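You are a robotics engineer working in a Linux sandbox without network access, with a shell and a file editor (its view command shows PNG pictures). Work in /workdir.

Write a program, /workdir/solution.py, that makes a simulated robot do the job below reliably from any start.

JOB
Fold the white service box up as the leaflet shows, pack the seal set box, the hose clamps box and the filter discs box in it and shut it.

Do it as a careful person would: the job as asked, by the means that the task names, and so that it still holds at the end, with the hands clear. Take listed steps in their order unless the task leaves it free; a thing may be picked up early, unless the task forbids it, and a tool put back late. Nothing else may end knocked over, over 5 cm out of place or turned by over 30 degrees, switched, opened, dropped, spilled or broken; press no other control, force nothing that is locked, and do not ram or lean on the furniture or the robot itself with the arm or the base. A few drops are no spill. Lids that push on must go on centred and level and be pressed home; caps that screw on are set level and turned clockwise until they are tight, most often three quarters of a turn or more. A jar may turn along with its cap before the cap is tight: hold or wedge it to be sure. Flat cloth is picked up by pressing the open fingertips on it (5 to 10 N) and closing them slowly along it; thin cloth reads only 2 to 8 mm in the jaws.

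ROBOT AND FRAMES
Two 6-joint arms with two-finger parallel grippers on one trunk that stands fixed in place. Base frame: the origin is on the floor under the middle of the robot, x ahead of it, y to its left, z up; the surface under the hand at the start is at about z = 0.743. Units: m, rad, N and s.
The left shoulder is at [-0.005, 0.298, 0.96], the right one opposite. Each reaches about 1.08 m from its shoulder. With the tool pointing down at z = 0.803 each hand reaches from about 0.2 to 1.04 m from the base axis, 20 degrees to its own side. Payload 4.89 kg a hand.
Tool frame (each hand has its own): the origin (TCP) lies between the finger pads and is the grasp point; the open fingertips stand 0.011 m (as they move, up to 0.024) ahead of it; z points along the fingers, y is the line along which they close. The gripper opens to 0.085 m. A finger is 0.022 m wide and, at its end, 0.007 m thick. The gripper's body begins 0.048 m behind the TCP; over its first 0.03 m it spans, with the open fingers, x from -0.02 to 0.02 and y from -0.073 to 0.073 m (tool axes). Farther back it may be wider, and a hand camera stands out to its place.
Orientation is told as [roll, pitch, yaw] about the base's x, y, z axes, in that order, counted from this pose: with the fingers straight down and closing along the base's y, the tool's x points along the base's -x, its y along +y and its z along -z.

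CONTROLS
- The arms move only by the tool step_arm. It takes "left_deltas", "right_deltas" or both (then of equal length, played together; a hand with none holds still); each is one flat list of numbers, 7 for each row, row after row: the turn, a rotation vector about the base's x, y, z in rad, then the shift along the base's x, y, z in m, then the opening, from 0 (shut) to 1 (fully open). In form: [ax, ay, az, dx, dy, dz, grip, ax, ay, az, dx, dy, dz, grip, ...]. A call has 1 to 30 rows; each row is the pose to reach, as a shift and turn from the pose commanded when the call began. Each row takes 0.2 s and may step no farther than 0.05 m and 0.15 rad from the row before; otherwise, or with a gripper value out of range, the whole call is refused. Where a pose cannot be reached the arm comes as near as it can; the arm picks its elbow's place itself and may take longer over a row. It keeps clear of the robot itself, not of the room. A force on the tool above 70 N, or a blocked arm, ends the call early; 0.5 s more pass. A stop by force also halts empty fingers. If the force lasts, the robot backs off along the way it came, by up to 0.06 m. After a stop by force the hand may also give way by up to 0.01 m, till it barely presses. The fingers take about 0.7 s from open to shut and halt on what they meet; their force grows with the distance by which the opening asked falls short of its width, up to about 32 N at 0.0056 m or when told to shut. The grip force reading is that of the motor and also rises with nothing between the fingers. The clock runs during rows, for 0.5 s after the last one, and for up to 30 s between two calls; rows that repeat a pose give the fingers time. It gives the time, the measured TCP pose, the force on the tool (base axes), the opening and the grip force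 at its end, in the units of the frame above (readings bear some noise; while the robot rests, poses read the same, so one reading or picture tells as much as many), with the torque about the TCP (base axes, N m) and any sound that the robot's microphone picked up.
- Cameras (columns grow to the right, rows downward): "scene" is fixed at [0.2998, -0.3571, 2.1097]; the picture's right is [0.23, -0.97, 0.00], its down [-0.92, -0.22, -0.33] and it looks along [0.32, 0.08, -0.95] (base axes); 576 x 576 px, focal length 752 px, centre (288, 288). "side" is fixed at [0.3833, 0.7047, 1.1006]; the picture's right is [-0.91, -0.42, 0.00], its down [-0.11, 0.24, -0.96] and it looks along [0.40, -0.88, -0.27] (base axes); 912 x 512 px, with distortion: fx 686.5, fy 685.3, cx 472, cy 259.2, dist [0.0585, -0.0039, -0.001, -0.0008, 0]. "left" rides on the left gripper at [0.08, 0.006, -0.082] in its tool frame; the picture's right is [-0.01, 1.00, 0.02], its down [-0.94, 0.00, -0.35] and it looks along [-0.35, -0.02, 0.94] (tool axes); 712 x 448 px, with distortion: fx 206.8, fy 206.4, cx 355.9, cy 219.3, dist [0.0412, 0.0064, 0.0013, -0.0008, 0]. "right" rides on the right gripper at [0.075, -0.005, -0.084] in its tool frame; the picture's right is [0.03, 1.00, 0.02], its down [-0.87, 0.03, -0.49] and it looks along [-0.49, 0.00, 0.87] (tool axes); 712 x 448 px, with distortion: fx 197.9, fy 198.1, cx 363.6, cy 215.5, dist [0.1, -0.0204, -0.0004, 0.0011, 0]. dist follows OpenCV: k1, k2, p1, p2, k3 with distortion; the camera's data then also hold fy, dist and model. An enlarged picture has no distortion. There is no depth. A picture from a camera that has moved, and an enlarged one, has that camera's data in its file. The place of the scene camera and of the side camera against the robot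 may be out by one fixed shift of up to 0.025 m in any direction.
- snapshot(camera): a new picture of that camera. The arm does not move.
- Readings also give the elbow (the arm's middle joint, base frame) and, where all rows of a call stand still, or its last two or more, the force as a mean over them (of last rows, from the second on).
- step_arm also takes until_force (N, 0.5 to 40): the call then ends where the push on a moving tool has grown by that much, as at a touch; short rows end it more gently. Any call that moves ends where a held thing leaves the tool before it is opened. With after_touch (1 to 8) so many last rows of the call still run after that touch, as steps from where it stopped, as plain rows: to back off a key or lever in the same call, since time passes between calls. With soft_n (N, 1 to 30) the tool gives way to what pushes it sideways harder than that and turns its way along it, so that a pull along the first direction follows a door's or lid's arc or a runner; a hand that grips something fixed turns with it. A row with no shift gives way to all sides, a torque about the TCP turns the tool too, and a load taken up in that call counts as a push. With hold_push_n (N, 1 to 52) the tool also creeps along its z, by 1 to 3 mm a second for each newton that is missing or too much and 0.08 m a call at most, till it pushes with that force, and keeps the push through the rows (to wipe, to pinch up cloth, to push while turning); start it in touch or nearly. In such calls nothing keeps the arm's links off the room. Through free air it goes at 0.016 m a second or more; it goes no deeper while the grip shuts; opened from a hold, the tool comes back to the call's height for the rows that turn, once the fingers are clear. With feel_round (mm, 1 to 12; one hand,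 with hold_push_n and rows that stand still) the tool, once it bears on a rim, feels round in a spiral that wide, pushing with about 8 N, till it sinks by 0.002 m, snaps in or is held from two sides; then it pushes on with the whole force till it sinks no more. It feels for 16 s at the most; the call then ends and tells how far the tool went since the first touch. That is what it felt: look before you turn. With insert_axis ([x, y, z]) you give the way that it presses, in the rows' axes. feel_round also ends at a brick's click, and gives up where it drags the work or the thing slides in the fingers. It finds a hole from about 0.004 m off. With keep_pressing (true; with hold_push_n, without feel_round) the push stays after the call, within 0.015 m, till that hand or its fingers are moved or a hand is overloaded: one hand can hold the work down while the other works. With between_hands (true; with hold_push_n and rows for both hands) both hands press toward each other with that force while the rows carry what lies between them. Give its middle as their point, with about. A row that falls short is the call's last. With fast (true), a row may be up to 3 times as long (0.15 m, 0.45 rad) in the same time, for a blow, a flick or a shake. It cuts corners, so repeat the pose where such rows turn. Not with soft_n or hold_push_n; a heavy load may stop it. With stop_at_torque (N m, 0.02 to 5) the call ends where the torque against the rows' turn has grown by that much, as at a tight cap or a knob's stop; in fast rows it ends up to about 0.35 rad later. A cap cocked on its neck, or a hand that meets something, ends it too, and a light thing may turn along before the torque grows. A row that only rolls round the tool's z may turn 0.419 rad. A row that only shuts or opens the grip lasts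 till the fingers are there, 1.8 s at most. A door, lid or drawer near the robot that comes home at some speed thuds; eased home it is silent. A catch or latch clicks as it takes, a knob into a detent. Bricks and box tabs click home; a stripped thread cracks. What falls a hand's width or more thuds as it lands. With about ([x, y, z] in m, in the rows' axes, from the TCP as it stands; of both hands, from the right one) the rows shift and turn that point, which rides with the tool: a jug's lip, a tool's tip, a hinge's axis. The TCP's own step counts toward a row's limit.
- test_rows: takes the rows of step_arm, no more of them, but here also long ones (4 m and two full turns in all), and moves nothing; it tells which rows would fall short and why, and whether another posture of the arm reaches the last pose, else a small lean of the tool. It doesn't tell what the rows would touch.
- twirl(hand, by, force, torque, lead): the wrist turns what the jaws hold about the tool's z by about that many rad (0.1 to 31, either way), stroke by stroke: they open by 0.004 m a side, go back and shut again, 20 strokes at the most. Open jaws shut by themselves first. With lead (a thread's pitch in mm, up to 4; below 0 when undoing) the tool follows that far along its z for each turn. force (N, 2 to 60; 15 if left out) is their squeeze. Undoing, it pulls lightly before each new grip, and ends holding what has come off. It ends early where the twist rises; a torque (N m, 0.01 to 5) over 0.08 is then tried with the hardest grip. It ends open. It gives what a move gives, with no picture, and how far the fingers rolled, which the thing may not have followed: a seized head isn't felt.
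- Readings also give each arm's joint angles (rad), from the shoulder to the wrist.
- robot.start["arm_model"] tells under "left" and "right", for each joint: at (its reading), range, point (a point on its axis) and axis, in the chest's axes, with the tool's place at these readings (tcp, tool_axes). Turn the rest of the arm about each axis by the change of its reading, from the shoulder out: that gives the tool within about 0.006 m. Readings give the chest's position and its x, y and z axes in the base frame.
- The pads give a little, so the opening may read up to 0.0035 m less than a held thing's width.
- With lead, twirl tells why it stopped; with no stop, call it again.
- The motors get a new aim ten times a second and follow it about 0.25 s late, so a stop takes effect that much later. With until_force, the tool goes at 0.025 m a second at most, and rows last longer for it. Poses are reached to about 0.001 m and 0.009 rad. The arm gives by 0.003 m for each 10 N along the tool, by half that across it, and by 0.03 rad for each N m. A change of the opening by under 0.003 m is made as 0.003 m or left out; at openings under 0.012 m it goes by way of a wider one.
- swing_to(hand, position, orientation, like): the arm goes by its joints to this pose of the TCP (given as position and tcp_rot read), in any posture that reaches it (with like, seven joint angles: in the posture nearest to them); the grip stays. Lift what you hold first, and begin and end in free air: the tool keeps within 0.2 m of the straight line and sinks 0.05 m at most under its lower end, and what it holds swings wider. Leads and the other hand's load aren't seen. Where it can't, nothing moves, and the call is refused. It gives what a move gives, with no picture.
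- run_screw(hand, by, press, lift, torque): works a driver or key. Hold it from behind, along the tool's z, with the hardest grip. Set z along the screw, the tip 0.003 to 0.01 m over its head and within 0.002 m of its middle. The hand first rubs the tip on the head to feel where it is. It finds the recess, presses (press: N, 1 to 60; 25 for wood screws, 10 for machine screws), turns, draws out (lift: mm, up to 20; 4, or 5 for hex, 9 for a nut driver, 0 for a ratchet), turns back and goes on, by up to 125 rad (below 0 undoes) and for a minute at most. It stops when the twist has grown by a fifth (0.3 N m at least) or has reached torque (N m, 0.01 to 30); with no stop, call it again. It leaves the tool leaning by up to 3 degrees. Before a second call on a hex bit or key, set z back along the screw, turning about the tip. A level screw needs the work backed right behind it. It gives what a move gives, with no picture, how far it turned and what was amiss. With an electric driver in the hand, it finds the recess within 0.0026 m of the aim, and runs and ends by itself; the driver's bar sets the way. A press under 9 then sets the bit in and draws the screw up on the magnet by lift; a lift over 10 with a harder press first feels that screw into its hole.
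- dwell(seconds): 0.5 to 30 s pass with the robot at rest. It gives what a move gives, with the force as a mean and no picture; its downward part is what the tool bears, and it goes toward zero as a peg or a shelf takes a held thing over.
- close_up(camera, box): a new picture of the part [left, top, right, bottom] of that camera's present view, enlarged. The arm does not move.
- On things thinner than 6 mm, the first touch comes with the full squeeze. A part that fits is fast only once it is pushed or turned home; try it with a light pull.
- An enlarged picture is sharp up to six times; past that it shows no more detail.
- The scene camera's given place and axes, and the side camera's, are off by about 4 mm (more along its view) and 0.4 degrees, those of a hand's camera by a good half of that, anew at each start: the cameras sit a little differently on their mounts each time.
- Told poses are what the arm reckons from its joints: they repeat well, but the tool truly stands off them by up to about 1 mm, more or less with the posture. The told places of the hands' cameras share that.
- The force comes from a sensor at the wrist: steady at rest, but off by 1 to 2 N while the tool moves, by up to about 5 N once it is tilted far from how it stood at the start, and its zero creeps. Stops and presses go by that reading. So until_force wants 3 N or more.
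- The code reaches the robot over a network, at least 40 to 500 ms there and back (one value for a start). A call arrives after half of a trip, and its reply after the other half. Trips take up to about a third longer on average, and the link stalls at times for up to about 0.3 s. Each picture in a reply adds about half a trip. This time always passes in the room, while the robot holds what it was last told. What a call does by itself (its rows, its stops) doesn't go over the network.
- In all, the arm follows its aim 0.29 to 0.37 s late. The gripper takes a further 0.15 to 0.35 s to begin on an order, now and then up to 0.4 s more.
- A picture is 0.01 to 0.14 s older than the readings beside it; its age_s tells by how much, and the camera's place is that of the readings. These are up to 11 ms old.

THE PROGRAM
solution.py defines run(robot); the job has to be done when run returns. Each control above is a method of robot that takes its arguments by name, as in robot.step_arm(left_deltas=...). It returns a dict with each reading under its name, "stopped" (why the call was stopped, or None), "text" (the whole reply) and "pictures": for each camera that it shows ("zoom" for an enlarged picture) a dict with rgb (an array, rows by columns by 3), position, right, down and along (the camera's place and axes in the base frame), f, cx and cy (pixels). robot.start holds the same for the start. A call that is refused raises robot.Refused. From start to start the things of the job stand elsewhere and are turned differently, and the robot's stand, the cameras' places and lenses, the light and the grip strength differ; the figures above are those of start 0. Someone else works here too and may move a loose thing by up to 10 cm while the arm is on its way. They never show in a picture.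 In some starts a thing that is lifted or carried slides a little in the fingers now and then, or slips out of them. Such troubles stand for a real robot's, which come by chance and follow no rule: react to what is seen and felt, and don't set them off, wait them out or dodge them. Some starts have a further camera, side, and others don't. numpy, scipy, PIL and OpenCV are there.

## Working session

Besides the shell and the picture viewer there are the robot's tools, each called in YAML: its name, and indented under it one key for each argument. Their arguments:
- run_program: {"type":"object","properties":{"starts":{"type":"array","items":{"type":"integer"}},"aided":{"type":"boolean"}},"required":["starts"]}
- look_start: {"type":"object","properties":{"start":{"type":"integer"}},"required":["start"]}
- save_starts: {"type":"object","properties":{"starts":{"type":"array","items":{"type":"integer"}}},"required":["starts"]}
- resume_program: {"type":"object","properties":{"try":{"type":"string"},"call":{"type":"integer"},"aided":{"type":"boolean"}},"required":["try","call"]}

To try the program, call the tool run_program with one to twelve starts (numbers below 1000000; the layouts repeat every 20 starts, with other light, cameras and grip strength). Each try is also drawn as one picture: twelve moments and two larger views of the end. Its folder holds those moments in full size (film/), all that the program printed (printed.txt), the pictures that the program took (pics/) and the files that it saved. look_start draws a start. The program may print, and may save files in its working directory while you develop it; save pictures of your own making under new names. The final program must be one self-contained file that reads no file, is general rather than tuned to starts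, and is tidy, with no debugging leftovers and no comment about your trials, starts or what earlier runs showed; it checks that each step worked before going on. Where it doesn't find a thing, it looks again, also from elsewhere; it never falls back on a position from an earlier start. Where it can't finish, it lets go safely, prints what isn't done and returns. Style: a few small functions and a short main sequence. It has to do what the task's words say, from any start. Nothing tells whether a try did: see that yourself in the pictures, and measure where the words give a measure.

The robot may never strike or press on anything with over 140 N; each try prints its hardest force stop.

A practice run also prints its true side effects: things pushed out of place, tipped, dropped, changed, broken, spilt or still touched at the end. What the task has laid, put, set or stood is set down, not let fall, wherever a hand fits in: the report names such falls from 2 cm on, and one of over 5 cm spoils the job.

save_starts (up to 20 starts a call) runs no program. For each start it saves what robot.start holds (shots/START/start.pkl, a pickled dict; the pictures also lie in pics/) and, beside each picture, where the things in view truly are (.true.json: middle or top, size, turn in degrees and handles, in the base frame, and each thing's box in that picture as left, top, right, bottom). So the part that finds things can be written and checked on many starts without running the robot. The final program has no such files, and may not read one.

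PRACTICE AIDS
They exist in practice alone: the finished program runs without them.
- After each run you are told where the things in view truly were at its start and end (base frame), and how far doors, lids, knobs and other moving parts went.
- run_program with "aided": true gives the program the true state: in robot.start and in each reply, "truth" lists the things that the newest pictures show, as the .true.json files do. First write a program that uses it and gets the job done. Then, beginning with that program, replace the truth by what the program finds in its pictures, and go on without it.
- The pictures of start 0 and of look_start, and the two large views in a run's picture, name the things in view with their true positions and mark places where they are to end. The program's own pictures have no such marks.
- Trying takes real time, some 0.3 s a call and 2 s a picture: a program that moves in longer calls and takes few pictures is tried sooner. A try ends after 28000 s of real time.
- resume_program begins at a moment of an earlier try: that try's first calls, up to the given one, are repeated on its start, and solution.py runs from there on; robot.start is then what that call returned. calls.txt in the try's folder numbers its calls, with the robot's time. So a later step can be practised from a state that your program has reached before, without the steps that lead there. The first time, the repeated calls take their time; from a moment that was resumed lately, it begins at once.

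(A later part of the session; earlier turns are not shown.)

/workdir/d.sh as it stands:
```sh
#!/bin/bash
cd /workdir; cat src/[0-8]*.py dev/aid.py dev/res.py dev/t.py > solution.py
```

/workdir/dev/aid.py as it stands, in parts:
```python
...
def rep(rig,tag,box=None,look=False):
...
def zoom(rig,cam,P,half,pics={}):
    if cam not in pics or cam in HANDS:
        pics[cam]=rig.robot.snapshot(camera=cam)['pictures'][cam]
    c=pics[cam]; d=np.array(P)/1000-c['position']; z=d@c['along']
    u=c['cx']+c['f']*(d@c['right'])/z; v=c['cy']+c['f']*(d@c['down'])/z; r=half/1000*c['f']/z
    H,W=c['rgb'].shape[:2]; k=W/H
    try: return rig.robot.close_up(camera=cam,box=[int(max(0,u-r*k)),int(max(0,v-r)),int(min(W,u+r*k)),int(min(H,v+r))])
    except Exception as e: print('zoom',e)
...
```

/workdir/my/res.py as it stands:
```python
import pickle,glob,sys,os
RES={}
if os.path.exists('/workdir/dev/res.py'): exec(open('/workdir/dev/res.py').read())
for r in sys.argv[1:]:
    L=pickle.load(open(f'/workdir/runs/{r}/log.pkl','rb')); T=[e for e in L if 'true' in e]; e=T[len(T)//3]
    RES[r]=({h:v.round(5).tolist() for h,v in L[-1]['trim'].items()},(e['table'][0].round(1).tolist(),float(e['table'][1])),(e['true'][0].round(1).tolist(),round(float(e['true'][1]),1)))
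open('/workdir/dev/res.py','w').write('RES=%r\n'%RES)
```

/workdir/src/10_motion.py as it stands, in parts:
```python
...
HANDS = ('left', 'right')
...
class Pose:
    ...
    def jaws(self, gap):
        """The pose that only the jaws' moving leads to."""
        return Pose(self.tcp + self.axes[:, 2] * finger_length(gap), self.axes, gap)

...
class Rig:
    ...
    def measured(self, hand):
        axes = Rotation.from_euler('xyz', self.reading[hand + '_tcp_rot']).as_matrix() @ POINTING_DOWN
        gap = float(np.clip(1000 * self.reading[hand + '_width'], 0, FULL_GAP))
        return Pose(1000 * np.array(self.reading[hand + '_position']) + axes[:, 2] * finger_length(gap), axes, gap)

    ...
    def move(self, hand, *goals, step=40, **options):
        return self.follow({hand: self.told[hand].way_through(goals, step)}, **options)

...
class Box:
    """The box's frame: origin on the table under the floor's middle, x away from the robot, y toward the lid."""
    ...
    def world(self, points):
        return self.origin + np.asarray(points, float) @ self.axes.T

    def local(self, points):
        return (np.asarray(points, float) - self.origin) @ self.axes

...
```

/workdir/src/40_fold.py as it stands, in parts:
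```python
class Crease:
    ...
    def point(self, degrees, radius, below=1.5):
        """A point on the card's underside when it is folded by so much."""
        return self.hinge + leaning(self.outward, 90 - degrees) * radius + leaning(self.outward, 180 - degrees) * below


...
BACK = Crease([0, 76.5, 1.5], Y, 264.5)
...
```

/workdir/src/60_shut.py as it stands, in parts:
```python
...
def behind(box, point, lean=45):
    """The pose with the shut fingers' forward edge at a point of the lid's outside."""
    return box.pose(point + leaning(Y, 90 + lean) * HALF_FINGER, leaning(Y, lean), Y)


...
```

resume_program:
  try: "096_start120"
  call: 479
  aided: true

```text
start 120: the program ran to its end; ended at 1199 s after 27 calls; force stops 0; side effects: kit pack roll is still touched; kit pack lid is still touched; picture: runs/098_start120/film.png
truly, at the start (base frame, m): white service box middle [0.679, -0.151, 0.745], turned -32.0 degrees; seal set box middle [0.77, -0.555, 0.752], turned -166.0 degrees; white service box inside top [0.68, -0.149, 0.746], turned -32.0 degrees; hose clamps box middle [0.725, -0.455, 0.753], turned 131.0 degrees; filter discs box middle [0.6, -0.465, 0.752], turned 48.0 degrees; white service box left back ear middle [0.627, 0.002, 0.745], turned to 0.0 degrees (shut 90.0, open 0.0); white service box left side middle [0.573, -0.086, 0.745], turned to -0.0 degrees (shut 90.0, open 0.0); white service box left lid wing middle [0.698, 0.092, 0.745], turned to 0.0 degrees (shut 90.0, open 0.0); white service box back wall middle [0.736, -0.058, 0.745], turned to -0.0 degrees (shut 90.0, open 0.0); white service box lid middle [0.791, 0.031, 0.745], turned to -0.0 degrees (shut 90.0, open 0.0); white service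 box left front ear middle [0.519, -0.173, 0.745], turned to -0.0 degrees (shut 90.0, open 0.0); white service box front wall middle [0.621, -0.244, 0.745], turned to -0.0 degrees (shut 90.0, open 0.0); white service box right back ear middle [0.838, -0.129, 0.745], turned to 0.0 degrees (shut 90.0, open 0.0); white service box lid flap middle [0.843, 0.115, 0.745], turned to -0.0 degrees (shut 90.0, open 0.0); white service box wall top middle [0.602, -0.274, 0.745], turned to -0.0 degrees (shut 90.0, open 0.0); white service box right side middle [0.784, -0.216, 0.745], turned to -0.0 degrees (shut 90.0, open 0.0)
truly, at the end (base frame, m): white service box middle [0.69, 0.059, 0.745], turned -14.0 degrees; seal set box middle [0.641, 0.074, 0.755], turned -104.0 degrees; white service box inside top [0.691, 0.06, 0.747], turned -14.0 degrees; hose clamps box middle [0.726, 0.086, 0.756], turned 165.0 degrees; filter discs box middle [0.709, 0.029, 0.755], turned -105.0 degrees; white service box wall top middle [0.672, -0.013, 0.81], turned to 89.7 degrees (shut 90.0, open 0.0); white service box lid middle [0.709, 0.13, 0.882], turned to 2.4 degrees (shut 90.0, open 0.0); white service box front wall middle [0.671, -0.016, 0.778], turned to 89.6 degrees (shut 90.0, open 0.0); white service box inner wall middle [0.673, -0.009, 0.778], turned to 89.7 degrees (shut 90.0, open 0.0); white service box back wall middle [0.709, 0.133, 0.778], turned to 89.9 degrees (shut 90.0, open 0.0); white service box left front ear middle [0.612, 0.003, 0.778], turned to 89.6 degrees (shut 90.0, open 0.0); white service box right front ear middle [0.733, -0.028, 0.778], turned to 89.6 degrees (shut 90.0, open 0.0); white service box right back ear middle [0.769, 0.113, 0.778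], turned to 92.5 degrees (shut 90.0, open 0.0); white service box left back ear middle [0.648, 0.144, 0.778], turned to 92.5 degrees (shut 90.0, open 0.0); white service box right lid wing middle [0.784, 0.085, 0.884], turned to 96.3 degrees (shut 90.0, open 0.0); white service box left lid wing middle [0.621, 0.127, 0.884], turned to 96.0 degrees (shut 90.0, open 0.0)
truly, parts that move: white service box left back ear turns from 90 (shut) to 0 (open) degrees: 0 at the start, 0 to 92.5 on the way, 92.5 at the end; white service box left side turns from 90 (shut) to 0 (open) degrees: -0 at the start, -0 to 89.2 on the way, 89.2 at the end; white service box left lid wing turns from 90 (shut) to 0 (open) degrees: 0 at the start, 0 to 96.1 on the way, 96 at the end; white service box back wall turns from 90 (shut) to 0 (open) degrees: -0 at the start, -0 to 89.9 on the way, 89.9 at the end; white service box lid turns from 90 (shut) to 0 (open) degrees: -0 at the start, -0.6 to 2.4 on the way, 2.4 at the end; white service box left front ear turns from 90 (shut) to 0 (open) degrees: -0 at the start, -0 to 89.6 on the way, 89.6 at the end; white service box front wall turns from 90 (shut) to 0 (open) degrees: -0 at the start, -0 to 89.6 on the way, 89.6 at the end; white service box right back ear turns from 90 (shut) to 0 (open) degrees: 0 at the start, 0 to 92.5 on the way, 92.5 at the end
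```

```bash
cd /workdir; grep -v '^ *$' runs/098_start120/printed.txt | cut -c1-200
```

```text
left [ -0.1 316.5  42.7]
right [ -1.  -77.4  67. ]
[2] k0 t=1182 FL [ 1.2 -0.9 -0.6] FR [-1.8 -0.5 17.6] sL=89 sR=89 efL=90 efR=90 fw=90 wt=90 iw=90 lid=-1 wL=96 wR=96 flap=62 B=([0.69, 0.059, 0.745], -14.0, 0)
     tip [266.3  48.2] lid hinge [132.4  35. ] flap hinge [255.4 108. ] in tool [-49.9   0.2 -34.8]
[4] k2 t=1184 FL [ 1.3 -1.3 -0.8] FR [-1.9 -1.1 18. ] 
     tip [259.1  67.4] lid hinge [132.4  35. ] flap hinge [255.4 108. ] in tool [-31.3   0.6 -26.2]
[6] k4 t=1185 FL [ 1.2 -1.1 -0.4] FR [-1.9 -0.9 18. ] 
     tip [250.5  85. ] lid hinge [132.4  36. ] flap hinge [255.4 108. ] in tool [-12.7   0.1 -19.8]
[8] k6 t=1187 FL [ 1.3 -0.9 -0.6] FR [-2.  -1.  17.7] 
     tip [239.7 102.4] lid hinge [128.3  41. ] flap hinge [244. 125.] in tool [-12.9   0.  -19.1]
[10] k8 t=1188 FL [ 1.1 -0.8 -0.2] FR [-1.7 -0.7 17.6] lid=0
     tip [223.5 115.6] lid hinge [124.2  46. ] flap hinge [231.6 141. ] in tool [-12.1   0.2 -23.8]
[12] k10 t=1189 FL [ 1.  -0.3  0. ] FR [-2.  -1.1 17.9] 
     tip [196.7 115.9] lid hinge [120.  50.] flap hinge [216.1 156. ] in tool [-14.6  -0.5 -42.1]
[14] k12 t=1191 FL [ 0.9 -0.3  0. ] FR [-1.7 -0.7 17.7] lid=1
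     tip [172.5 112.8] lid hinge [114.9  54. ] flap hinge [198.6 170. ] in tool [-21.8   0.2 -59. ]
[16] k14 t=1192 FL [ 1.  -0.3  0.3] FR [-1.6 -1.  18. ] bw=59
     tip [153.  110.1] lid hinge [109.8  58. ] flap hinge [179.9 182. ] in tool [-31.6  -0.4 -70. ]
[18] k16 t=1193 FL [ 1.3 -0.1  0.1] FR [-1.7 -0.9 17.8] ebR=92 bw=65
     tip [135.8 107. ] lid hinge [103.5  61. ] flap hinge [159.3 193. ] in tool [-43.9  -0.4 -77.6]
[20] k18 t=1195 FL [1.2 0.1 0. ] FR [-1.6 -0.5 17.9] bw=72 lid=2
     tip [119.7 101.5] lid hinge [97.5 64. ] flap hinge [137.7 201. ] in tool [-57.4   0.1 -83.3]
[22] k20 t=1196 FL [ 1.6 -0.   0.3] FR [-1.5 -0.9 18. ] ebL=92 bw=78
     tip [105.8  93.3] lid hinge [90.2 65. ] flap hinge [137.7 201. ] in tool [-53.4   0.5 -98.9]
[24] k22 t=1197 FL [ 1.1  0.3 -0.1] FR [-1.7 -0.9 17.8] bw=84
     tip [94.8 92.7] lid hinge [83.9 67. ] flap hinge [137.7 201. ] in tool [ -45.9    0.5 -107.1]
[26] k24 t=1199 FL [1.5 0.4 0.5] FR [-1.7 -1.1 18. ] bw=90
     tip [84.3 93.7] lid hinge [76.6 67. ] flap hinge [137.7 201. ] in tool [ -37.7    0.3 -113.8]
[27] END t=1199 FL [1.6 0.  0.5] FR [-1.9 -0.6 18. ] 
```

```bash
cd /workdir; cat > dev/t.py <<'E'
def trial(rig):
    t=Box([690.3,58.7,742.3],-14.4)
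    for h in HANDS: rig.told[h]=rig.told[h].jaws(0)
    way=[behind(t, BACK.point(a, np.interp(a, [40, 55, 80], [190, 145, 100]))) for a in np.linspace(14, 91, 26)]
    for part in (way[:13],way[13:15]):
        rig.move('left',*part); rep(rig,'k',t,('scene','side'))
        print('     tip',t.local(rig.measured('left').tip)[1:],'lid hinge',t.local(np.array(TRUTH['B lid']['pivot'])*1000)[1:],'flap hinge',t.local(np.array(TRUTH['B lid flap']['pivot'])*1000)[1:], 'in tool',(np.array(TRUTH['B lid flap']['pivot'])*1000-rig.measured('left').tip)@rig.measured('left').axes)
        zoom(rig,'side',t.world([0,170,110]),110)
E
./d.sh
```

```text
(no output)
```

resume_program:
  try: "096_start120"
  call: 479
  aided: true

```text
start 120: the program ran to its end; ended at 1187 s after 10 calls; force stops 0; side effects: kit pack roll is still touched; kit pack lid is still touched; picture: runs/099_start120/film.png
truly, at the start (base frame, m): white service box middle [0.679, -0.151, 0.745], turned -32.0 degrees; seal set box middle [0.77, -0.555, 0.752], turned -166.0 degrees; white service box inside top [0.68, -0.149, 0.746], turned -32.0 degrees; hose clamps box middle [0.725, -0.455, 0.753], turned 131.0 degrees; filter discs box middle [0.6, -0.465, 0.752], turned 48.0 degrees; white service box left back ear middle [0.627, 0.002, 0.745], turned to 0.0 degrees (shut 90.0, open 0.0); white service box left side middle [0.573, -0.086, 0.745], turned to -0.0 degrees (shut 90.0, open 0.0); white service box left lid wing middle [0.698, 0.092, 0.745], turned to 0.0 degrees (shut 90.0, open 0.0); white service box back wall middle [0.736, -0.058, 0.745], turned to -0.0 degrees (shut 90.0, open 0.0); white service box lid middle [0.791, 0.031, 0.745], turned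 to -0.0 degrees (shut 90.0, open 0.0); white service box left front ear middle [0.519, -0.173, 0.745], turned to -0.0 degrees (shut 90.0, open 0.0); white service box front wall middle [0.621, -0.244, 0.745], turned to -0.0 degrees (shut 90.0, open 0.0); white service box right back ear middle [0.838, -0.129, 0.745], turned to 0.0 degrees (shut 90.0, open 0.0); white service box lid flap middle [0.843, 0.115, 0.745], turned to -0.0 degrees (shut 90.0, open 0.0); white service box wall top middle [0.602, -0.274, 0.745], turned to -0.0 degrees (shut 90.0, open 0.0); white service box right side middle [0.784, -0.216, 0.745], turned to -0.0 degrees (shut 90.0, open 0.0)
truly, at the end (base frame, m): white service box middle [0.69, 0.056, 0.745], turned -15.0 degrees; seal set box middle [0.641, 0.071, 0.755], turned -105.0 degrees; white service box inside top [0.691, 0.057, 0.746], turned -15.0 degrees; hose clamps box middle [0.726, 0.083, 0.756], turned 165.0 degrees; filter discs box middle [0.709, 0.026, 0.755], turned -105.0 degrees; white service box wall top middle [0.672, -0.015, 0.81], turned to 89.7 degrees (shut 90.0, open 0.0); white service box lid flap middle [0.737, 0.234, 0.925], turned to 62.1 degrees (shut 90.0, open 0.0); white service box front wall middle [0.671, -0.018, 0.778], turned to 90.4 degrees (shut 90.0, open 0.0); white service box inner wall middle [0.673, -0.011, 0.778], turned to 89.7 degrees (shut 90.0, open 0.0); white service box lid middle [0.724, 0.184, 0.854], turned to -53.1 degrees (shut 90.0, open 0.0); white service box left front ear middle [0.611, 0.001, 0.778], turned to 90.9 degrees (shut 90.0, open 0.0); white service box right front ear middle [0.732, -0.03, 0.778], turned to 90.9 degrees (shut 90.0, open 0.0); white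 service box right lid wing middle [0.802, 0.151, 0.875], turned to 96.4 degrees (shut 90.0, open 0.0); white service box left lid wing middle [0.639, 0.194, 0.875], turned to 96.1 degrees (shut 90.0, open 0.0); white service box left side middle [0.601, 0.079, 0.778], turned to 89.2 degrees (shut 90.0, open 0.0); white service box right side middle [0.779, 0.033, 0.778], turned to 89.2 degrees (shut 90.0, open 0.0)
truly, parts that move: white service box left back ear turns from 90 (shut) to 0 (open) degrees: 0 at the start, 0 to 0 on the way, 0 at the end; white service box left side turns from 90 (shut) to 0 (open) degrees: -0 at the start, -0 to 89.2 on the way, 89.2 at the end; white service box left lid wing turns from 90 (shut) to 0 (open) degrees: 0 at the start, 0 to 96.1 on the way, 96.1 at the end; white service box back wall turns from 90 (shut) to 0 (open) degrees: -0 at the start, -0 to -0 on the way, -0 at the end; white service box lid turns from 90 (shut) to 0 (open) degrees: -0 at the start, -53.1 to -0 on the way, -53.1 at the end; white service box left front ear turns from 90 (shut) to 0 (open) degrees: -0 at the start, -0 to 90.9 on the way, 90.9 at the end; white service box front wall turns from 90 (shut) to 0 (open) degrees: -0 at the start, -0 to 90.4 on the way, 90.4 at the end; white service box right back ear turns from 90 (shut) to 0 (open) degrees: 0 at the start, 0 to 0 on the way, 0 at the end
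```

```bash
cd /workdir; grep -v '^ *$' runs/099_start120/printed.txt | cut -c1-200; ls runs/099_start120/pics | grep png
```

```text
[3] k t=1185 FL [1.  6.7 8. ] FR [-1.9 -4.4 18.2] sL=89 sR=89 efL=91 efR=91 fw=90 wt=90 iw=90 lid=-33 wL=96 wR=96 flap=62 B=([0.69, 0.056, 0.745], -15.0, 0)
     tip [187.9 119.8] lid hinge [93.4 64.7] flap hinge [204.9 154.7] in tool [-12.8  -0.2 -36.7]
[8] k t=1187 FL [ 1.2 12.9 11.1] FR [-1.5 -5.1 18.2] lid=-53
     tip [168.2 117.5] lid hinge [72.7 67.7] flap hinge [186.5 154.7] in tool [-13.4   0.5 -39.2]
[10] END t=1187 FL [ 4.4 12.2 11.1] FR [-2.7 -4.6 18.2] 
539_scene.png
540_side.png
541_side.png
542_zoom.png
544_scene.png
545_side.png
546_zoom.png
547_scene.png
```

```bash
cd /workdir && cat src/60_shut.py && cat dev/t.py && cat src/70_main.py
```

```text
SPRUNG_OPEN = {'back': 48, 'lid': 40, 'flap': 65}


def on_rim(box, lean, depth=0):
    """The pose with the shut fingertips on the front wall's outer edge."""
    return box.pose([0, -78, 68.2 - depth], leaning(-Y, lean), -Y)


def behind(box, point, lean=45):
    """The pose with the shut fingers' forward edge at a point of the lid's outside."""
    return box.pose(point + leaning(Y, 90 + lean) * HALF_FINGER, leaning(Y, lean), Y)


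def on_hinge(box, slope, radius, depth=0):
    """The pose with the shut fingertips flat on the lid when it stands open by this slope."""
    return box.pose(LID.point(180 - slope, radius) - Z * depth, leaning(Y, min(slope, 45)), Y)


def on_flap(box, slope, fold, radius=42):
    """The pose with the shut fingers' edge on the flap's outside."""
    flap = Crease(LID.point(180 - slope, LID.length, 0), -Y, FLAP.length)
    point = flap.point(slope - fold, radius, -1.5)
    return box.pose(point + leaning(-Y, 115) * HALF_FINGER, leaning(-Y, 25), -Y)


def swing_lid(rig, box):
    """Swings the lid over the tray, which the other hand holds, and pins it at its hinge."""
    hand, holder = box.lid_hand, box.front_hand
    bear_on(rig, box, holder, on_rim(box, 10), 20)
    if not still_there(rig, box):
        raise Failed('the box has moved')
    travel(rig, box, hand, behind(box, BACK.point(12, 235), 30), 230)
    rig.move(hand, *[behind(box, BACK.point(a, np.interp(a, [40, 55, 80], [190, 145, 100])))
                     for a in np.linspace(14, 91, 26)])
    rep(rig, 'up', box)  #dbg
    box.folds.update(SPRUNG_OPEN)
    rig.move(holder, *[on_rim(box, *values) for values in np.linspace([10, 6], [42, 3], 10)])
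    rig.move(hand, *[behind(box, LID.point(a, 38)) for a in np.linspace(92, 135, 12)])
    rep(rig, '135', box)  #dbg
    rig.move(hand, *[on_hinge(box, *values) for values in np.linspace([45, 27], [30, 15], 10)],
             on_hinge(box, 30, 11, 3), on_hinge(box, 30, 11, 8), step=2)
    rep(rig, 'pinned', box)  #dbg


def tuck_flap(rig, box):
    hand, holder = box.front_hand, box.lid_hand
    away = lambda *by: rig.told[hand].shifted(box.axes @ by)
    rig.move(hand, away(0, -12, 8), box.pose([0, -133, 80], leaning(-Y, 35), -Y),
             on_flap(box, 30, 30, 85), on_flap(box, 30, 30), step=15)
    rig.move(hand, *[on_flap(box, 30, fold, np.interp(fold, [55, 110], [48, 40])) for fold in np.linspace(34, 110, 19)])
    rep(rig, 'tuck', box)  #dbg
    slopes = np.linspace(29, 12, 18)
    rig.follow({holder: [on_hinge(box, slope, 11, 8) for slope in slopes],
                hand: [on_flap(box, slope, np.interp(slope, [12, 20], [100, 110]), np.interp(slope, [12, 22], [17, 40]))
                       for slope in slopes]})
    rep(rig, 'in', box)  #dbg
    rig.move(hand, away(0, -15, 5), away(0, -15, 50), step=12)


def press_lid(rig, box):
    hand, holder = box.front_hand, box.lid_hand
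    over = lambda z: box.pose([0, -50, z], leaning(-Y, 15), -Y)
    travel(rig, box, hand, over(135), 135)
    rig.move(hand, over(105), step=12)
    rig.move(hand, over(65), step=3, until_force=20)
    rep(rig, 'down', box)  #dbg
    rig.move(holder, rig.told[holder].shifted(Z * 40), step=8)
    rig.wait(6)
    rig.move(hand, over(135), step=4)


def lid_slope(rig, box):
    """How far the lid stands open: the slope at which its print looks alike from two places; 90 where none does."""
    stand_by(rig, box, box.front_hand)
    views = [look_at(rig, box, box.lid_hand, Z * 66, leaning(Y, lean), -X, 190) for lean in (0, 25)]

    def likeness(slope):
        face = np.array([LID.point(180 - slope, radius) for radius in range(15, 130, 2)])
        face = box.world(face + np.arange(-72, 73, 2)[:, None, None] * X)
        reds = [view.colours(face)[..., 0] for view in views]
        first, second = [np.nan_to_num(red - ndimage.gaussian_filter(red, 4, radius=6)).ravel() for red in reds]
        return first @ second / np.sqrt((first @ first) * (second @ second) + 1e-9)

    slope = max(np.arange(-6, 50, 0.5), key=likeness)
    print('   slope', slope, likeness(slope))  #dbg
    return slope if likeness(slope) > 0.5 else 90


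def shut(rig, box):
    if box.folds['lid'] < 70:
        for hand in HANDS:
            stand_by(rig, box, hand)
        if box.folds['lid'] < 20:
            inspect(rig, box, box.lid_hand, 60)
            stand_by(rig, box, box.lid_hand)
        else:
            inspect(rig, box, box.front_hand, -20, SPRUNG_OPEN)
        swing_lid(rig, box)
        tuck_flap(rig, box)
    else:
        stand_by(rig, box, box.lid_hand)
    press_lid(rig, box)
    slope = lid_slope(rig, box)
    box.folds['lid'] = max(90 - slope, SPRUNG_OPEN['lid'])
    return slope < 2.5
def trial(rig):
    t=Box([690.3,58.7,742.3],-14.4)
    for h in HANDS: rig.told[h]=rig.told[h].jaws(0)
    way=[behind(t, BACK.point(a, np.interp(a, [40, 55, 80], [190, 145, 100]))) for a in np.linspace(14, 91, 26)]
    for part in (way[:13],way[13:15]):
        rig.move('left',*part); rep(rig,'k',t,('scene','side'))
        print('     tip',t.local(rig.measured('left').tip)[1:],'lid hinge',t.local(np.array(TRUTH['B lid']['pivot'])*1000)[1:],'flap hinge',t.local(np.array(TRUTH['B lid flap']['pivot'])*1000)[1:], 'in tool',(np.array(TRUTH['B lid flap']['pivot'])*1000-rig.measured('left').tip)@rig.measured('left').axes)
        zoom(rig,'side',t.world([0,170,110]),110)


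STEPS = [*[('raise a side wall', fold_side, side) for side in (1, -1)],
         *[('fold an ear in', fold_ear, side, end) for end in (-1, 1) for side in (1, -1)],
         ('raise the front wall', raise_front), ('lock the inner wall', roll_over),
         ('raise the back wall', raise_back), ('lay the lid down', lay_lid_down),
         *[('fold a wing in', fold_wing, side) for side in (1, -1)],
         ('fold the flap in', fold_flap), ('set the tray down', set_tray_down),
         *[('pack the ' + name, pack, name) for name in CARTONS], ('shut the lid', shut)]


def unload(rig):
    """Sets down what the right hand still holds."""
    if holding(rig):
        pose = rig.told['right']
        below = attainable(rig, 'right', pose.shifted(-Z * rig.table.local(pose.tip)[2]))
        rig.move('right', below, step=5, until_force=4)
        loosen(rig, 'right')


def insist(rig, box, what, step, *details):
    """Does a step until it is seen to have worked."""
    for _ in range(4):
        try:
            if step(rig, box, *details):
                return
            print(f'The try to {what} did not work.')
        except (Failed, rig.robot.Refused) as trouble:
            print(f'The try to {what} broke off: {trouble}.')
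            unload(rig)
    raise Failed(f'could not {what}')


def let_go(rig):
    """Lifts both hands clear."""
    for hand in HANDS:
        with suppress(Failed):
            loosen(rig, hand)
            pose = rig.told[hand]
            travel(rig, Box([0, 0, ROUGH_LEVEL], 0), hand, pose.shifted(Z * max(0, ROUGH_LEVEL + 230 - pose.tip[2])))


def run(robot):
    warnings.filterwarnings('ignore', 'Mean of empty slice|All-NaN')
    rig, left = Rig(robot), list(STEPS)
    RIG[:] = [rig]  #dbg
    try:
        box, views = survey(rig)
        make_room(rig, box, views)
        while left:
            insist(rig, box, *left[0])
            left.pop(0)
        print('The box is folded, packed and shut.')
    except (Failed, robot.Refused) as trouble:
        print(f'Stopped: {trouble}. Not done: ' + ', '.join(step[0] for step in left) + '.')
    let_go(rig)
```

```bash
cd /workdir && cat d.sh f.sh s.sh && cat src/10_motion.py src/30_hands.py
```

```text
#!/bin/bash
cd /workdir; cat src/[0-8]*.py dev/aid.py dev/res.py dev/t.py > solution.py
#!/bin/bash
# final build
cd /workdir; cat src/[0-8]*.py | grep -v '#dbg' > solution.py; python3 - <<'P'
import ast,re,collections
s=open('solution.py').read(); t=ast.parse(s)
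words=collections.Counter(re.findall(r'\w+',s))
for n in ast.walk(t):
    if isinstance(n,(ast.FunctionDef,ast.ClassDef)) and words[n.name]<2 and n.name!='run': print('unused def',n.name)
    if isinstance(n,ast.Attribute) and isinstance(n.ctx,ast.Store) and not any(isinstance(m,ast.Attribute) and m.attr==n.attr and isinstance(m.ctx,ast.Load) for m in ast.walk(t)): print('unused attr',n.attr)
    if isinstance(n,(ast.FunctionDef,ast.Module)):
        st={m.id for m in ast.walk(n) if isinstance(m,ast.Name) and isinstance(m.ctx,ast.Store)}|({a.arg for a in n.args.args} if hasattr(n,'args') else set())
        ld={m.id for m in ast.walk(n) if isinstance(m,ast.Name) and isinstance(m.ctx,ast.Load)}
        if st-ld-{'_'}: print('unused',getattr(n,'name','module'),st-ld-{'_'})
print(len(s.split('\n')),'lines; longest',max(map(len,s.split('\n'))),'; >125:',sum(len(l)>125 for l in s.split('\n')))
P
#!/bin/bash
# summary of the last run's tries
cd /workdir; n=${1:-$(basename $(./last.sh) | cut -c1-3)}
for d in runs/${n}_*; do echo "== $d $(tail -1 $d/calls.txt)"; grep -v '^ *$' $d/printed.txt | grep -E '!|try to|Stopped|CRASH|Error|File|put False|slope|rival|bear|still 0\.[0-4]|fit 0\.[0-4]' | grep -v 'heard: click' | sed 's/B=.*//' | cut -c1-170; done
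"""Folds the white service box as its leaflet shows, packs the three small boxes in it and shuts it.

One hand pins the card while the other bends a panel past its place, to which it springs back. After each step a
hand's camera finds the box anew and measures the fold. Lengths are in mm, angles in degrees, forces in N.
"""
import re
import warnings
from contextlib import suppress
from itertools import product

import cv2
import numpy as np
from scipy import ndimage, optimize
from scipy.spatial.transform import Rotation

HANDS = ('left', 'right')
POINTING_DOWN = np.diag([-1.0, 1.0, -1.0])
X, Y, Z = np.eye(3)
FULL_GAP = 85.0
PARTED = 24.0
HALF_FINGER = 11.0
ARM_BASE = {'left': np.array([60, 420, 960]), 'right': np.array([60, -420, 960])}
TABLE_WIDTH = 1200
ROUGH_LEVEL = 743
MOST_ROLL = 165


class Failed(Exception):
    """A step that could not be done."""


def sin(degrees):
    return np.sin(np.radians(degrees))


def cos(degrees):
    return np.cos(np.radians(degrees))


def unit(vector):
    return np.asarray(vector, float) / np.linalg.norm(vector)


def turn(axis, degrees):
    return Rotation.from_rotvec(unit(axis) * np.radians(degrees)).as_matrix()


def other(hand):
    return HANDS[hand == 'left']


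def finger_length(gap):
    """How far the fingertips stand ahead of the TCP at this opening."""
    return np.sqrt(57.5 ** 2 - (gap / 2 - 6) ** 2) - 33.2


class Pose:
    """A hand's pose in the base frame: the point between the fingertips, the tool's axes, the opening."""

    def __init__(self, tip, axes, gap):
        self.tip, self.axes, self.gap = np.asarray(tip, float), axes, gap
        self.tcp = self.tip - axes[:, 2] * finger_length(gap)
        self.wrist = self.tcp - axes[:, 2] * 242

    def shifted(self, by):
        return Pose(self.tip + by, self.axes, self.gap)

    def opened(self, gap):
        return Pose(self.tip, self.axes, gap)

    def jaws(self, gap):
        """The pose that only the jaws' moving leads to."""
        return Pose(self.tcp + self.axes[:, 2] * finger_length(gap), self.axes, gap)

    def way_to(self, goal, step):
        """Poses along the straight way to the goal, one for each row."""
        spin = Rotation.from_matrix(goal.axes @ self.axes.T).as_rotvec()
        angle = np.linalg.norm(spin)
        length = np.linalg.norm(goal.tip - self.tip) + abs(finger_length(goal.gap) - finger_length(self.gap))
        rows = int(np.ceil(max(1, length / step, angle / 0.13) - 0.05))
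        return [Pose(self.tip + (goal.tip - self.tip) * t, Rotation.from_rotvec(spin * t).as_matrix() @ self.axes,
                     self.gap + (goal.gap - self.gap) * t) for t in np.arange(1, rows + 1) / rows]

    def way_through(self, goals, step):
        poses = [self]
        for goal in goals:
            poses += poses[-1].way_to(goal, step)
        return poses[1:]


def forearm(hand, pose):
    """The forearm's end when its hand has this pose, and the direction across the plane in which the arm bends."""
    inward = 1 if hand == 'right' else -1
    x, y, _ = pose.wrist - ARM_BASE[hand]
    aside = turn(Z, np.degrees(np.arctan2(y, x) - inward * np.arcsin(min(1, 134 / np.hypot(x, y))))) @ Y
    return pose.wrist - 127 * inward * aside - 100 * unit(np.cross(pose.axes[:, 2], aside)), aside


def spare_reach(hand, pose):
    """How much nearer to its base and how much farther from it the arm could hold this pose."""
    return (np.hypot(*(pose.wrist - ARM_BASE[hand])[:2]) - 275,
            810 - np.linalg.norm(forearm(hand, pose)[0] - ARM_BASE[hand]))


def roll(hand, pose):
    """The angle of the arm's last joint at this pose."""
    x, y, _ = forearm(hand, pose)[1] @ pose.axes
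    return np.degrees(np.arctan2(x, y))


class Rig:
    """The robot, with its last reading, the poses that its hands were told and the clicks that it has heard."""

    def __init__(self, robot):
        self.robot, self.reading, self.table, self.clicks = robot, robot.start, None, 0
        self.trim = {hand: np.zeros(6) for hand in HANDS}
        self.told = {hand: self.measured(hand) for hand in HANDS}

    def note(self, reply):
        self.reading = reply
        self.clicks += sum(sounds.count('click') for sounds in re.findall('heard: .*', reply['text']))

    def measured(self, hand):
        axes = Rotation.from_euler('xyz', self.reading[hand + '_tcp_rot']).as_matrix() @ POINTING_DOWN
        gap = float(np.clip(1000 * self.reading[hand + '_width'], 0, FULL_GAP))
        return Pose(1000 * np.array(self.reading[hand + '_position']) + axes[:, 2] * finger_length(gap), axes, gap)

    def force(self, hand):
        return np.array(self.reading.get(hand + '_mean force', self.reading[hand + '_ft_force']))

    def room(self, pose):
        """How far the right forearm stays clear of the ledge over the table's right end when its hand has this pose."""
        end, aside = forearm('right', pose)
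        reach = end - ARM_BASE['right']
        rise = np.degrees(np.arccos(min(1, (reach @ reach + 425 ** 2 - 392 ** 2) / 850 / np.linalg.norm(reach))))
        elbow = ARM_BASE['right'] + turn(aside, -rise) @ unit(reach) * 425
        _, along, height = self.table.local(np.vstack([np.linspace(end, elbow, 14), end - 20 * aside])).T
        inside = along + TABLE_WIDTH
        from_ledge = np.hypot((inside - 125).clip(0), (np.abs(height - 377) - 30).clip(0))
        return min(from_ledge.min(), inside[height < 377].min(initial=np.inf)) - 75

    def rows(self, hand, poses):
        start = self.told[hand]
        if hand == 'right' and self.table and min(map(self.room, poses)) < min(-5, self.room(start) - 5):
            raise Failed('the right arm would come too near the wall')
        return [float(number) for pose in poses for number in (
            *Rotation.from_matrix(pose.axes @ start.axes.T).as_rotvec(),
            *(pose.tcp - start.tcp) / 1000, np.clip(pose.gap / FULL_GAP, 0, 1))]

    def follow(self, ways, **options):
        """Takes hands through their poses together, one for each row; tells whether an awaited touch ended that."""
        while any(ways.values()):
            self.note(self.robot.step_arm(
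                **{hand + '_deltas': self.rows(hand, way[:30]) for hand, way in ways.items()}, **options))
            text = self.reading['text']
            row = re.search(r'stopped in row (\d+)', text)
            done = int(row[1]) if row else 30
            self.told.update({hand: way[:done][-1] for hand, way in ways.items()})
            ways = {hand: way[done:] for hand, way in ways.items()}
            if self.reading['stopped'] or 'short by' in text:
                meant, self.told = self.told, {hand: self.measured(hand).jaws(self.told[hand].gap) for hand in HANDS}
                if self.reading['stopped'] and 'until_force' in options:
                    return True
                if 'left the tool' not in text:
                    raise Failed(self.reading['stopped'] or 'a pose is out of reach')
                # A stop also makes the hand that pins the card give way.
                for hand in set(HANDS) - set(ways):
                    self.move(hand, meant[hand], step=3)
        return False

    def move(self, hand, *goals, step=40, **options):
        return self.follow({hand: self.told[hand].way_through(goals, step)}, **options)

    def wait(self, seconds):
        self.note(self.robot.dwell(seconds=seconds))


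class Box:
    """The box's frame: origin on the table under the floor's middle, x away from the robot, y toward the lid."""

    def __init__(self, origin, heading, folds=()):
        self.folds = dict(folds)
        self.place(origin, heading)

    def place(self, origin, heading):
        self.origin, self.heading = np.array(origin, float), heading
        to_lid = turn(Z, heading) @ Y
        away = np.cross(to_lid, Z) * np.sign(to_lid[1])
        self.axes = np.column_stack([away, to_lid, Z])
        self.lid_hand, self.front_hand = HANDS if to_lid[1] > 0 else HANDS[::-1]

    def world(self, points):
        return self.origin + np.asarray(points, float) @ self.axes.T

    def local(self, points):
        return (np.asarray(points, float) - self.origin) @ self.axes

    def side_of(self, hand):
        """The direction in which this hand's arm lies."""
        return Y if hand == self.lid_hand else -Y

    def pose(self, tip, up=Z, camera=-X, gap=0):
        """The pose with the fingertips at tip, the wrist toward up and the hand's camera toward camera."""
        along, across = -self.axes @ unit(up), self.axes @ camera
        across = unit(across - along * (across @ along))
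        return Pose(self.world(tip), np.column_stack([across, np.cross(along, across), along]), gap)


def leaning(toward, degrees):
    return Z * cos(degrees) + toward * sin(degrees)



def attainable(rig, hand, pose):
    """The pose, shifted as far as it takes to bring it within the arm's reach and off the wall."""
    for _ in range(100):
        (near, far), outward = spare_reach(hand, pose), unit((pose.wrist - ARM_BASE[hand]) * [1, 1, 0])
        if hand == 'right' and rig.table and rig.room(pose) < -2:
            pose = pose.shifted(rig.table.axes @ Y * 4)
        elif min(near, far) < 0:
            pose = pose.shifted(outward * (4 if near < 0 else -4))
        else:
            break
    return pose


def travel(rig, box, hand, goal, height=140, step=40):
    """Up, across at this height over the table, and down to the goal."""
    level = box.origin[2] + height
    start, end = [pose.shifted(Z * max(0, level - pose.tip[2])) for pose in (rig.told[hand], goal)]
    way = [start, end, end, end, goal]
    if abs(roll(hand, start) - roll(hand, end)) > 120:
        middle = Pose((start.tip + end.tip) / 2, POINTING_DOWN, goal.gap)
        way.insert(1, middle)
    rig.move(hand, *[attainable(rig, hand, pose) for pose in rig.told[hand].way_through(way, step)], step=step)


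def stand_by(rig, box, hand):
    own = box.side_of(hand)
    travel(rig, box, hand, box.pose(Y * 85 + own * 305 + Z * 230, leaning(own, 15)), 230)


def loosen(rig, hand):
    rig.move(hand, rig.told[hand].jaws(min(rig.measured(hand).gap + 7, FULL_GAP)))


def look(rig, camera):
    return View(rig, camera, rig.robot.snapshot(camera=camera)['pictures'][camera])


def look_at(rig, box, hand, target, up, camera=-X, distance=200):
    travel(rig, box, hand, box.pose(target + up * distance, up, camera, FULL_GAP))
    return look(rig, hand)


def fit_shape(rig, box, place, view, expected):
    """The box as the picture shows it near this place, with the expected folds measured, and how well it fits."""
    guess = Box(place.origin, place.heading, {**box.folds, **expected})
    align(rig, guess, [view], (10, 6, 4))
    for name in expected:
        guess.folds[name] = measure_fold(view, guess, name, box.folds.get(name, 0))
    return guess, align(rig, guess, [view], (6, 3, 3))


def search_around(rig, box, view, expected, turns):
    """The place, within a hand's width of its last one, at which the box's former or expected shape fits best."""
    shifts, shapes = np.arange(-96, 97, 24), [box.folds] + [{**box.folds, **expected}] * bool(expected)
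    guesses = [Box(box.world([x, y, 0]), box.heading + angle, folds)
               for x, y, angle, folds in product(shifts, shifts, turns, shapes)]
    return max(guesses, key=lambda guess: align(rig, guess, [view], (18, 14, 10, 6, 4)))


def inspect(rig, box, hand, y=0, expected=()):
    """Looks at the box from above, finds its place anew and measures the folds that are expected to have changed."""
    place, expected = box, dict(expected)
    for lean, distance, least in ((20, 200, 0.47), (14, 300, 1), (20, 200, 0.45), (14, 240, 0.42), (20, 200, 0.38)):
        view = look_at(rig, place, hand, np.array([0, y, 25]), leaning(box.side_of(hand), lean), -X, distance)
        guess, fit = fit_shape(rig, box, place, view, expected)
        rep_box(rig, box, guess, expected, fit)  #dbg
        if fit < 0.62:
            turns = (0,) if fit > 0.47 else (-20, -10, 0, 10, 20)
            rival, rival_fit = fit_shape(rig, box, search_around(rig, box, view, expected, turns), view, expected)
            if rival_fit > max(fit + 0.08, 0.45):
                place = rival
                print('   rival %.2f' % rival_fit, box.local(rival.origin))  #dbg
                continue
        if fit > least:
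            box.place(guess.origin, guess.heading)
            box.folds = guess.folds
            return view
    raise Failed('the box was lost from sight')


def still_there(rig, box):
    """Whether the hands' cameras, from where they are, show the box at its last place."""
    guess = Box(box.origin, box.heading, box.folds)
    fit = align(rig, guess, [look(rig, hand) for hand in HANDS])
    print('   still %.2f' % fit, box.local(guess.origin))  #dbg
    return fit > 0.3 and np.linalg.norm(guess.origin - box.origin) < 8


def bear_on(rig, box, hand, touch, newtons, height=140):
    """Sets the fingers down at a pose and presses straight down."""
    travel(rig, box, hand, touch.shifted(Z * 10), height)
    free = rig.force(hand)
    rig.move(hand, touch.shifted(-Z * newtons / 5), step=3)
    for _ in range(4):
        spare = rig.force(hand) - free - Z * newtons
        if np.abs(spare).max() < 4:
            break
        rig.move(hand, rig.told[hand].shifted(spare / [5, 5, 3]), step=2)
    if abs(rig.measured(hand).tip[2] - touch.tip[2]) > 4: print('   bear', rig.measured(hand).tip[2] - touch.tip[2])  #dbg
    if abs(rig.measured(hand).tip[2] - touch.tip[2]) > 10:
        raise Failed('the card was not felt where it was seen')


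def on_card(box, hand, point, lean, camera=1):
    """The pose with an edge of the shut fingertips on a point and the hand leaning to its own side."""
    own = box.side_of(hand)
    return box.pose(point - leaning(own, lean + 90) * HALF_FINGER, leaning(own, lean), own * camera)


def hold(rig, box, hand, pose, y=0):
    """Pins the card to the table, unless the hand does so already, and has the other hand see that it stayed."""
    there = np.linalg.norm(rig.measured(hand).wrist - pose.wrist) < 12
    if not there:
        stand_by(rig, box, other(hand))
    if not there or rig.force(hand)[2] < 20:
        bear_on(rig, box, hand, pose, 32, 0 if there else 140)
    origin = box.origin
    inspect(rig, box, other(hand), y)
    if np.linalg.norm(box.origin - origin) > 10:
        raise Failed('the box has moved')


def hold_floor(rig, box, hand, x, y, lean):
    hold(rig, box, hand, on_card(box, hand, [x, y, 3], lean))
```

```bash
cd /workdir && cat runs/099_start120/printed.txt | cut -c1-400; grep -n "Crease(" src/*.py; sed -n '/^class Crease/,/^BACK/p' src/20_sight.py; cat dev/res.py | head -60; sed -n 470,485p runs/096_start120/calls.txt | cut -c1-200
```

```text
[3] k t=1185 FL [1.  6.7 8. ] FR [-1.9 -4.4 18.2] sL=89 sR=89 efL=91 efR=91 fw=90 wt=90 iw=90 lid=-33 wL=96 wR=96 flap=62 B=([0.69, 0.056, 0.745], -15.0, 0)
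     tip [187.9 119.8] lid hinge [93.4 64.7] flap hinge [204.9 154.7] in tool [-12.8  -0.2 -36.7]
[8] k t=1187 FL [ 1.2 12.9 11.1] FR [-1.5 -5.1 18.2] lid=-53
     tip [168.2 117.5] lid hinge [72.7 67.7] flap hinge [186.5 154.7] in tool [-13.4   0.5 -39.2]
[10] END t=1187 FL [ 4.4 12.2 11.1] FR [-2.7 -4.6 18.2] 
                                                                                                                                                                                                                                                                                                                                                                                                                
src/40_fold.py:14:FRONT = Crease([0, -76.5, 1.5], -Y, 133.5)
src/40_fold.py:15:WALL_TOP = Crease([0, -76.5, 66.7], -Y, 68.3)
src/40_fold.py:16:INNER = Crease([0, -69.7, 66.7], -Y, 61.5)
src/40_fold.py:17:BACK = Crease([0, 76.5, 1.5], Y, 264.5)
src/40_fold.py:18:FLOOR = Crease([0, 76.5, 1.5], -Y, 153)
src/40_fold.py:19:LID = Crease([0, 76.5, 66.5], Y, 142.5)
src/40_fold.py:20:FLAP = Crease([0, 284, 1.5], Y, 57)
src/40_fold.py:101:    fold_over(rig, box, box.front_hand, Crease([side * 91.5, -15, 1.5], X * side, 64.5), 155, 20, -X)
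src/40_fold.py:247:    fold_over(rig, box, box.lid_hand, Crease([side * 87.5, 232, 1.5], X * side, 55.5), 161, 25, -X)
src/60_shut.py:23:    flap = Crease(LID.point(180 - slope, LID.length, 0), -Y, FLAP.length)
STATE={500: ({'left': [-2.0937, -1.00179, -0.28068, -0.00268, -0.00413, -0.00493], 'right': [-0.31227, 1.61878, 0.51745, 0.00166, -0.00016, -0.00185]}, ([287.98, 653.34, 747.51], 11.5), ([573.15, 138.71, 747.51], 9.745, {('side', 1): 90, ('ear', 1, 1): 93, ('ear', 1, -1): 90, ('side', -1): 90, ('ear', -1, 1): 93, ('ear', -1, -1): 90, 'front': 90, 'top': 90, 'inner': 90})), 450: ({'left': [-1.5123, 1.74041, -1.16346, -0.00407, 0.0001, -0.00165], 'right': [-1.22307, -0.22801, 0.74881, 0.00165, -0.00113, -0.00522]}, ([321.15, 426.46, 738.91], -5.0), ([465.77, -76.05, 738.91], -5.672, {('side', 1): 90, ('ear', 1, 1): 92, ('ear', 1, -1): 90, ('side', -1): 90, ('ear', -1, 1): 93, ('ear', -1, -1): 90, 'front': 90, 'top': 90, 'inner': 90})), 412: ({'left': [-2.02194, -0.96561, -0.33164, -0.00234, -0.00418, -0.00519], 'right': [-0.20589, 1.69384, 0.50354, 0.00144, -0.00019, -0.0027]}, ([287.99, 653.28, 747.41], 11.5), ([569.66, 142.28, 747.41], 9.815, {('side', 1): 88, ('ear', 1, 1): 93, ('ear', 1, -1): 93, ('side', -1): 91, ('ear', -1, 1): 93, ('ear', -1, -1): 94, 'front': 14, 'top': 45, 'inner': 4}))}

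def restore(rig):
    trim,table,box=STATE[min(STATE,key=lambda t:abs(t-rig.reading['clock']))]
    rig.trim={k:np.array(v) for k,v in trim.items()}; rig.table=Box(*table)
    return Box(*box)
470 1163.9 s step_arm
471 1164.0 s snapshot
472 1167.2 s step_arm
473 1171.6 s step_arm
474 1173.4 s step_arm
475 1174.8 s step_arm
476 1175.7 s step_arm
477 1175.8 s snapshot
478 1176.0 s snapshot
479 1181.2 s step_arm
480 1186.1 s step_arm
481 1190.7 s step_arm
482 1195.4 s step_arm
483 1198.4 s step_arm
484 1198.5 s snapshot
485 1221.7 s step_arm
```

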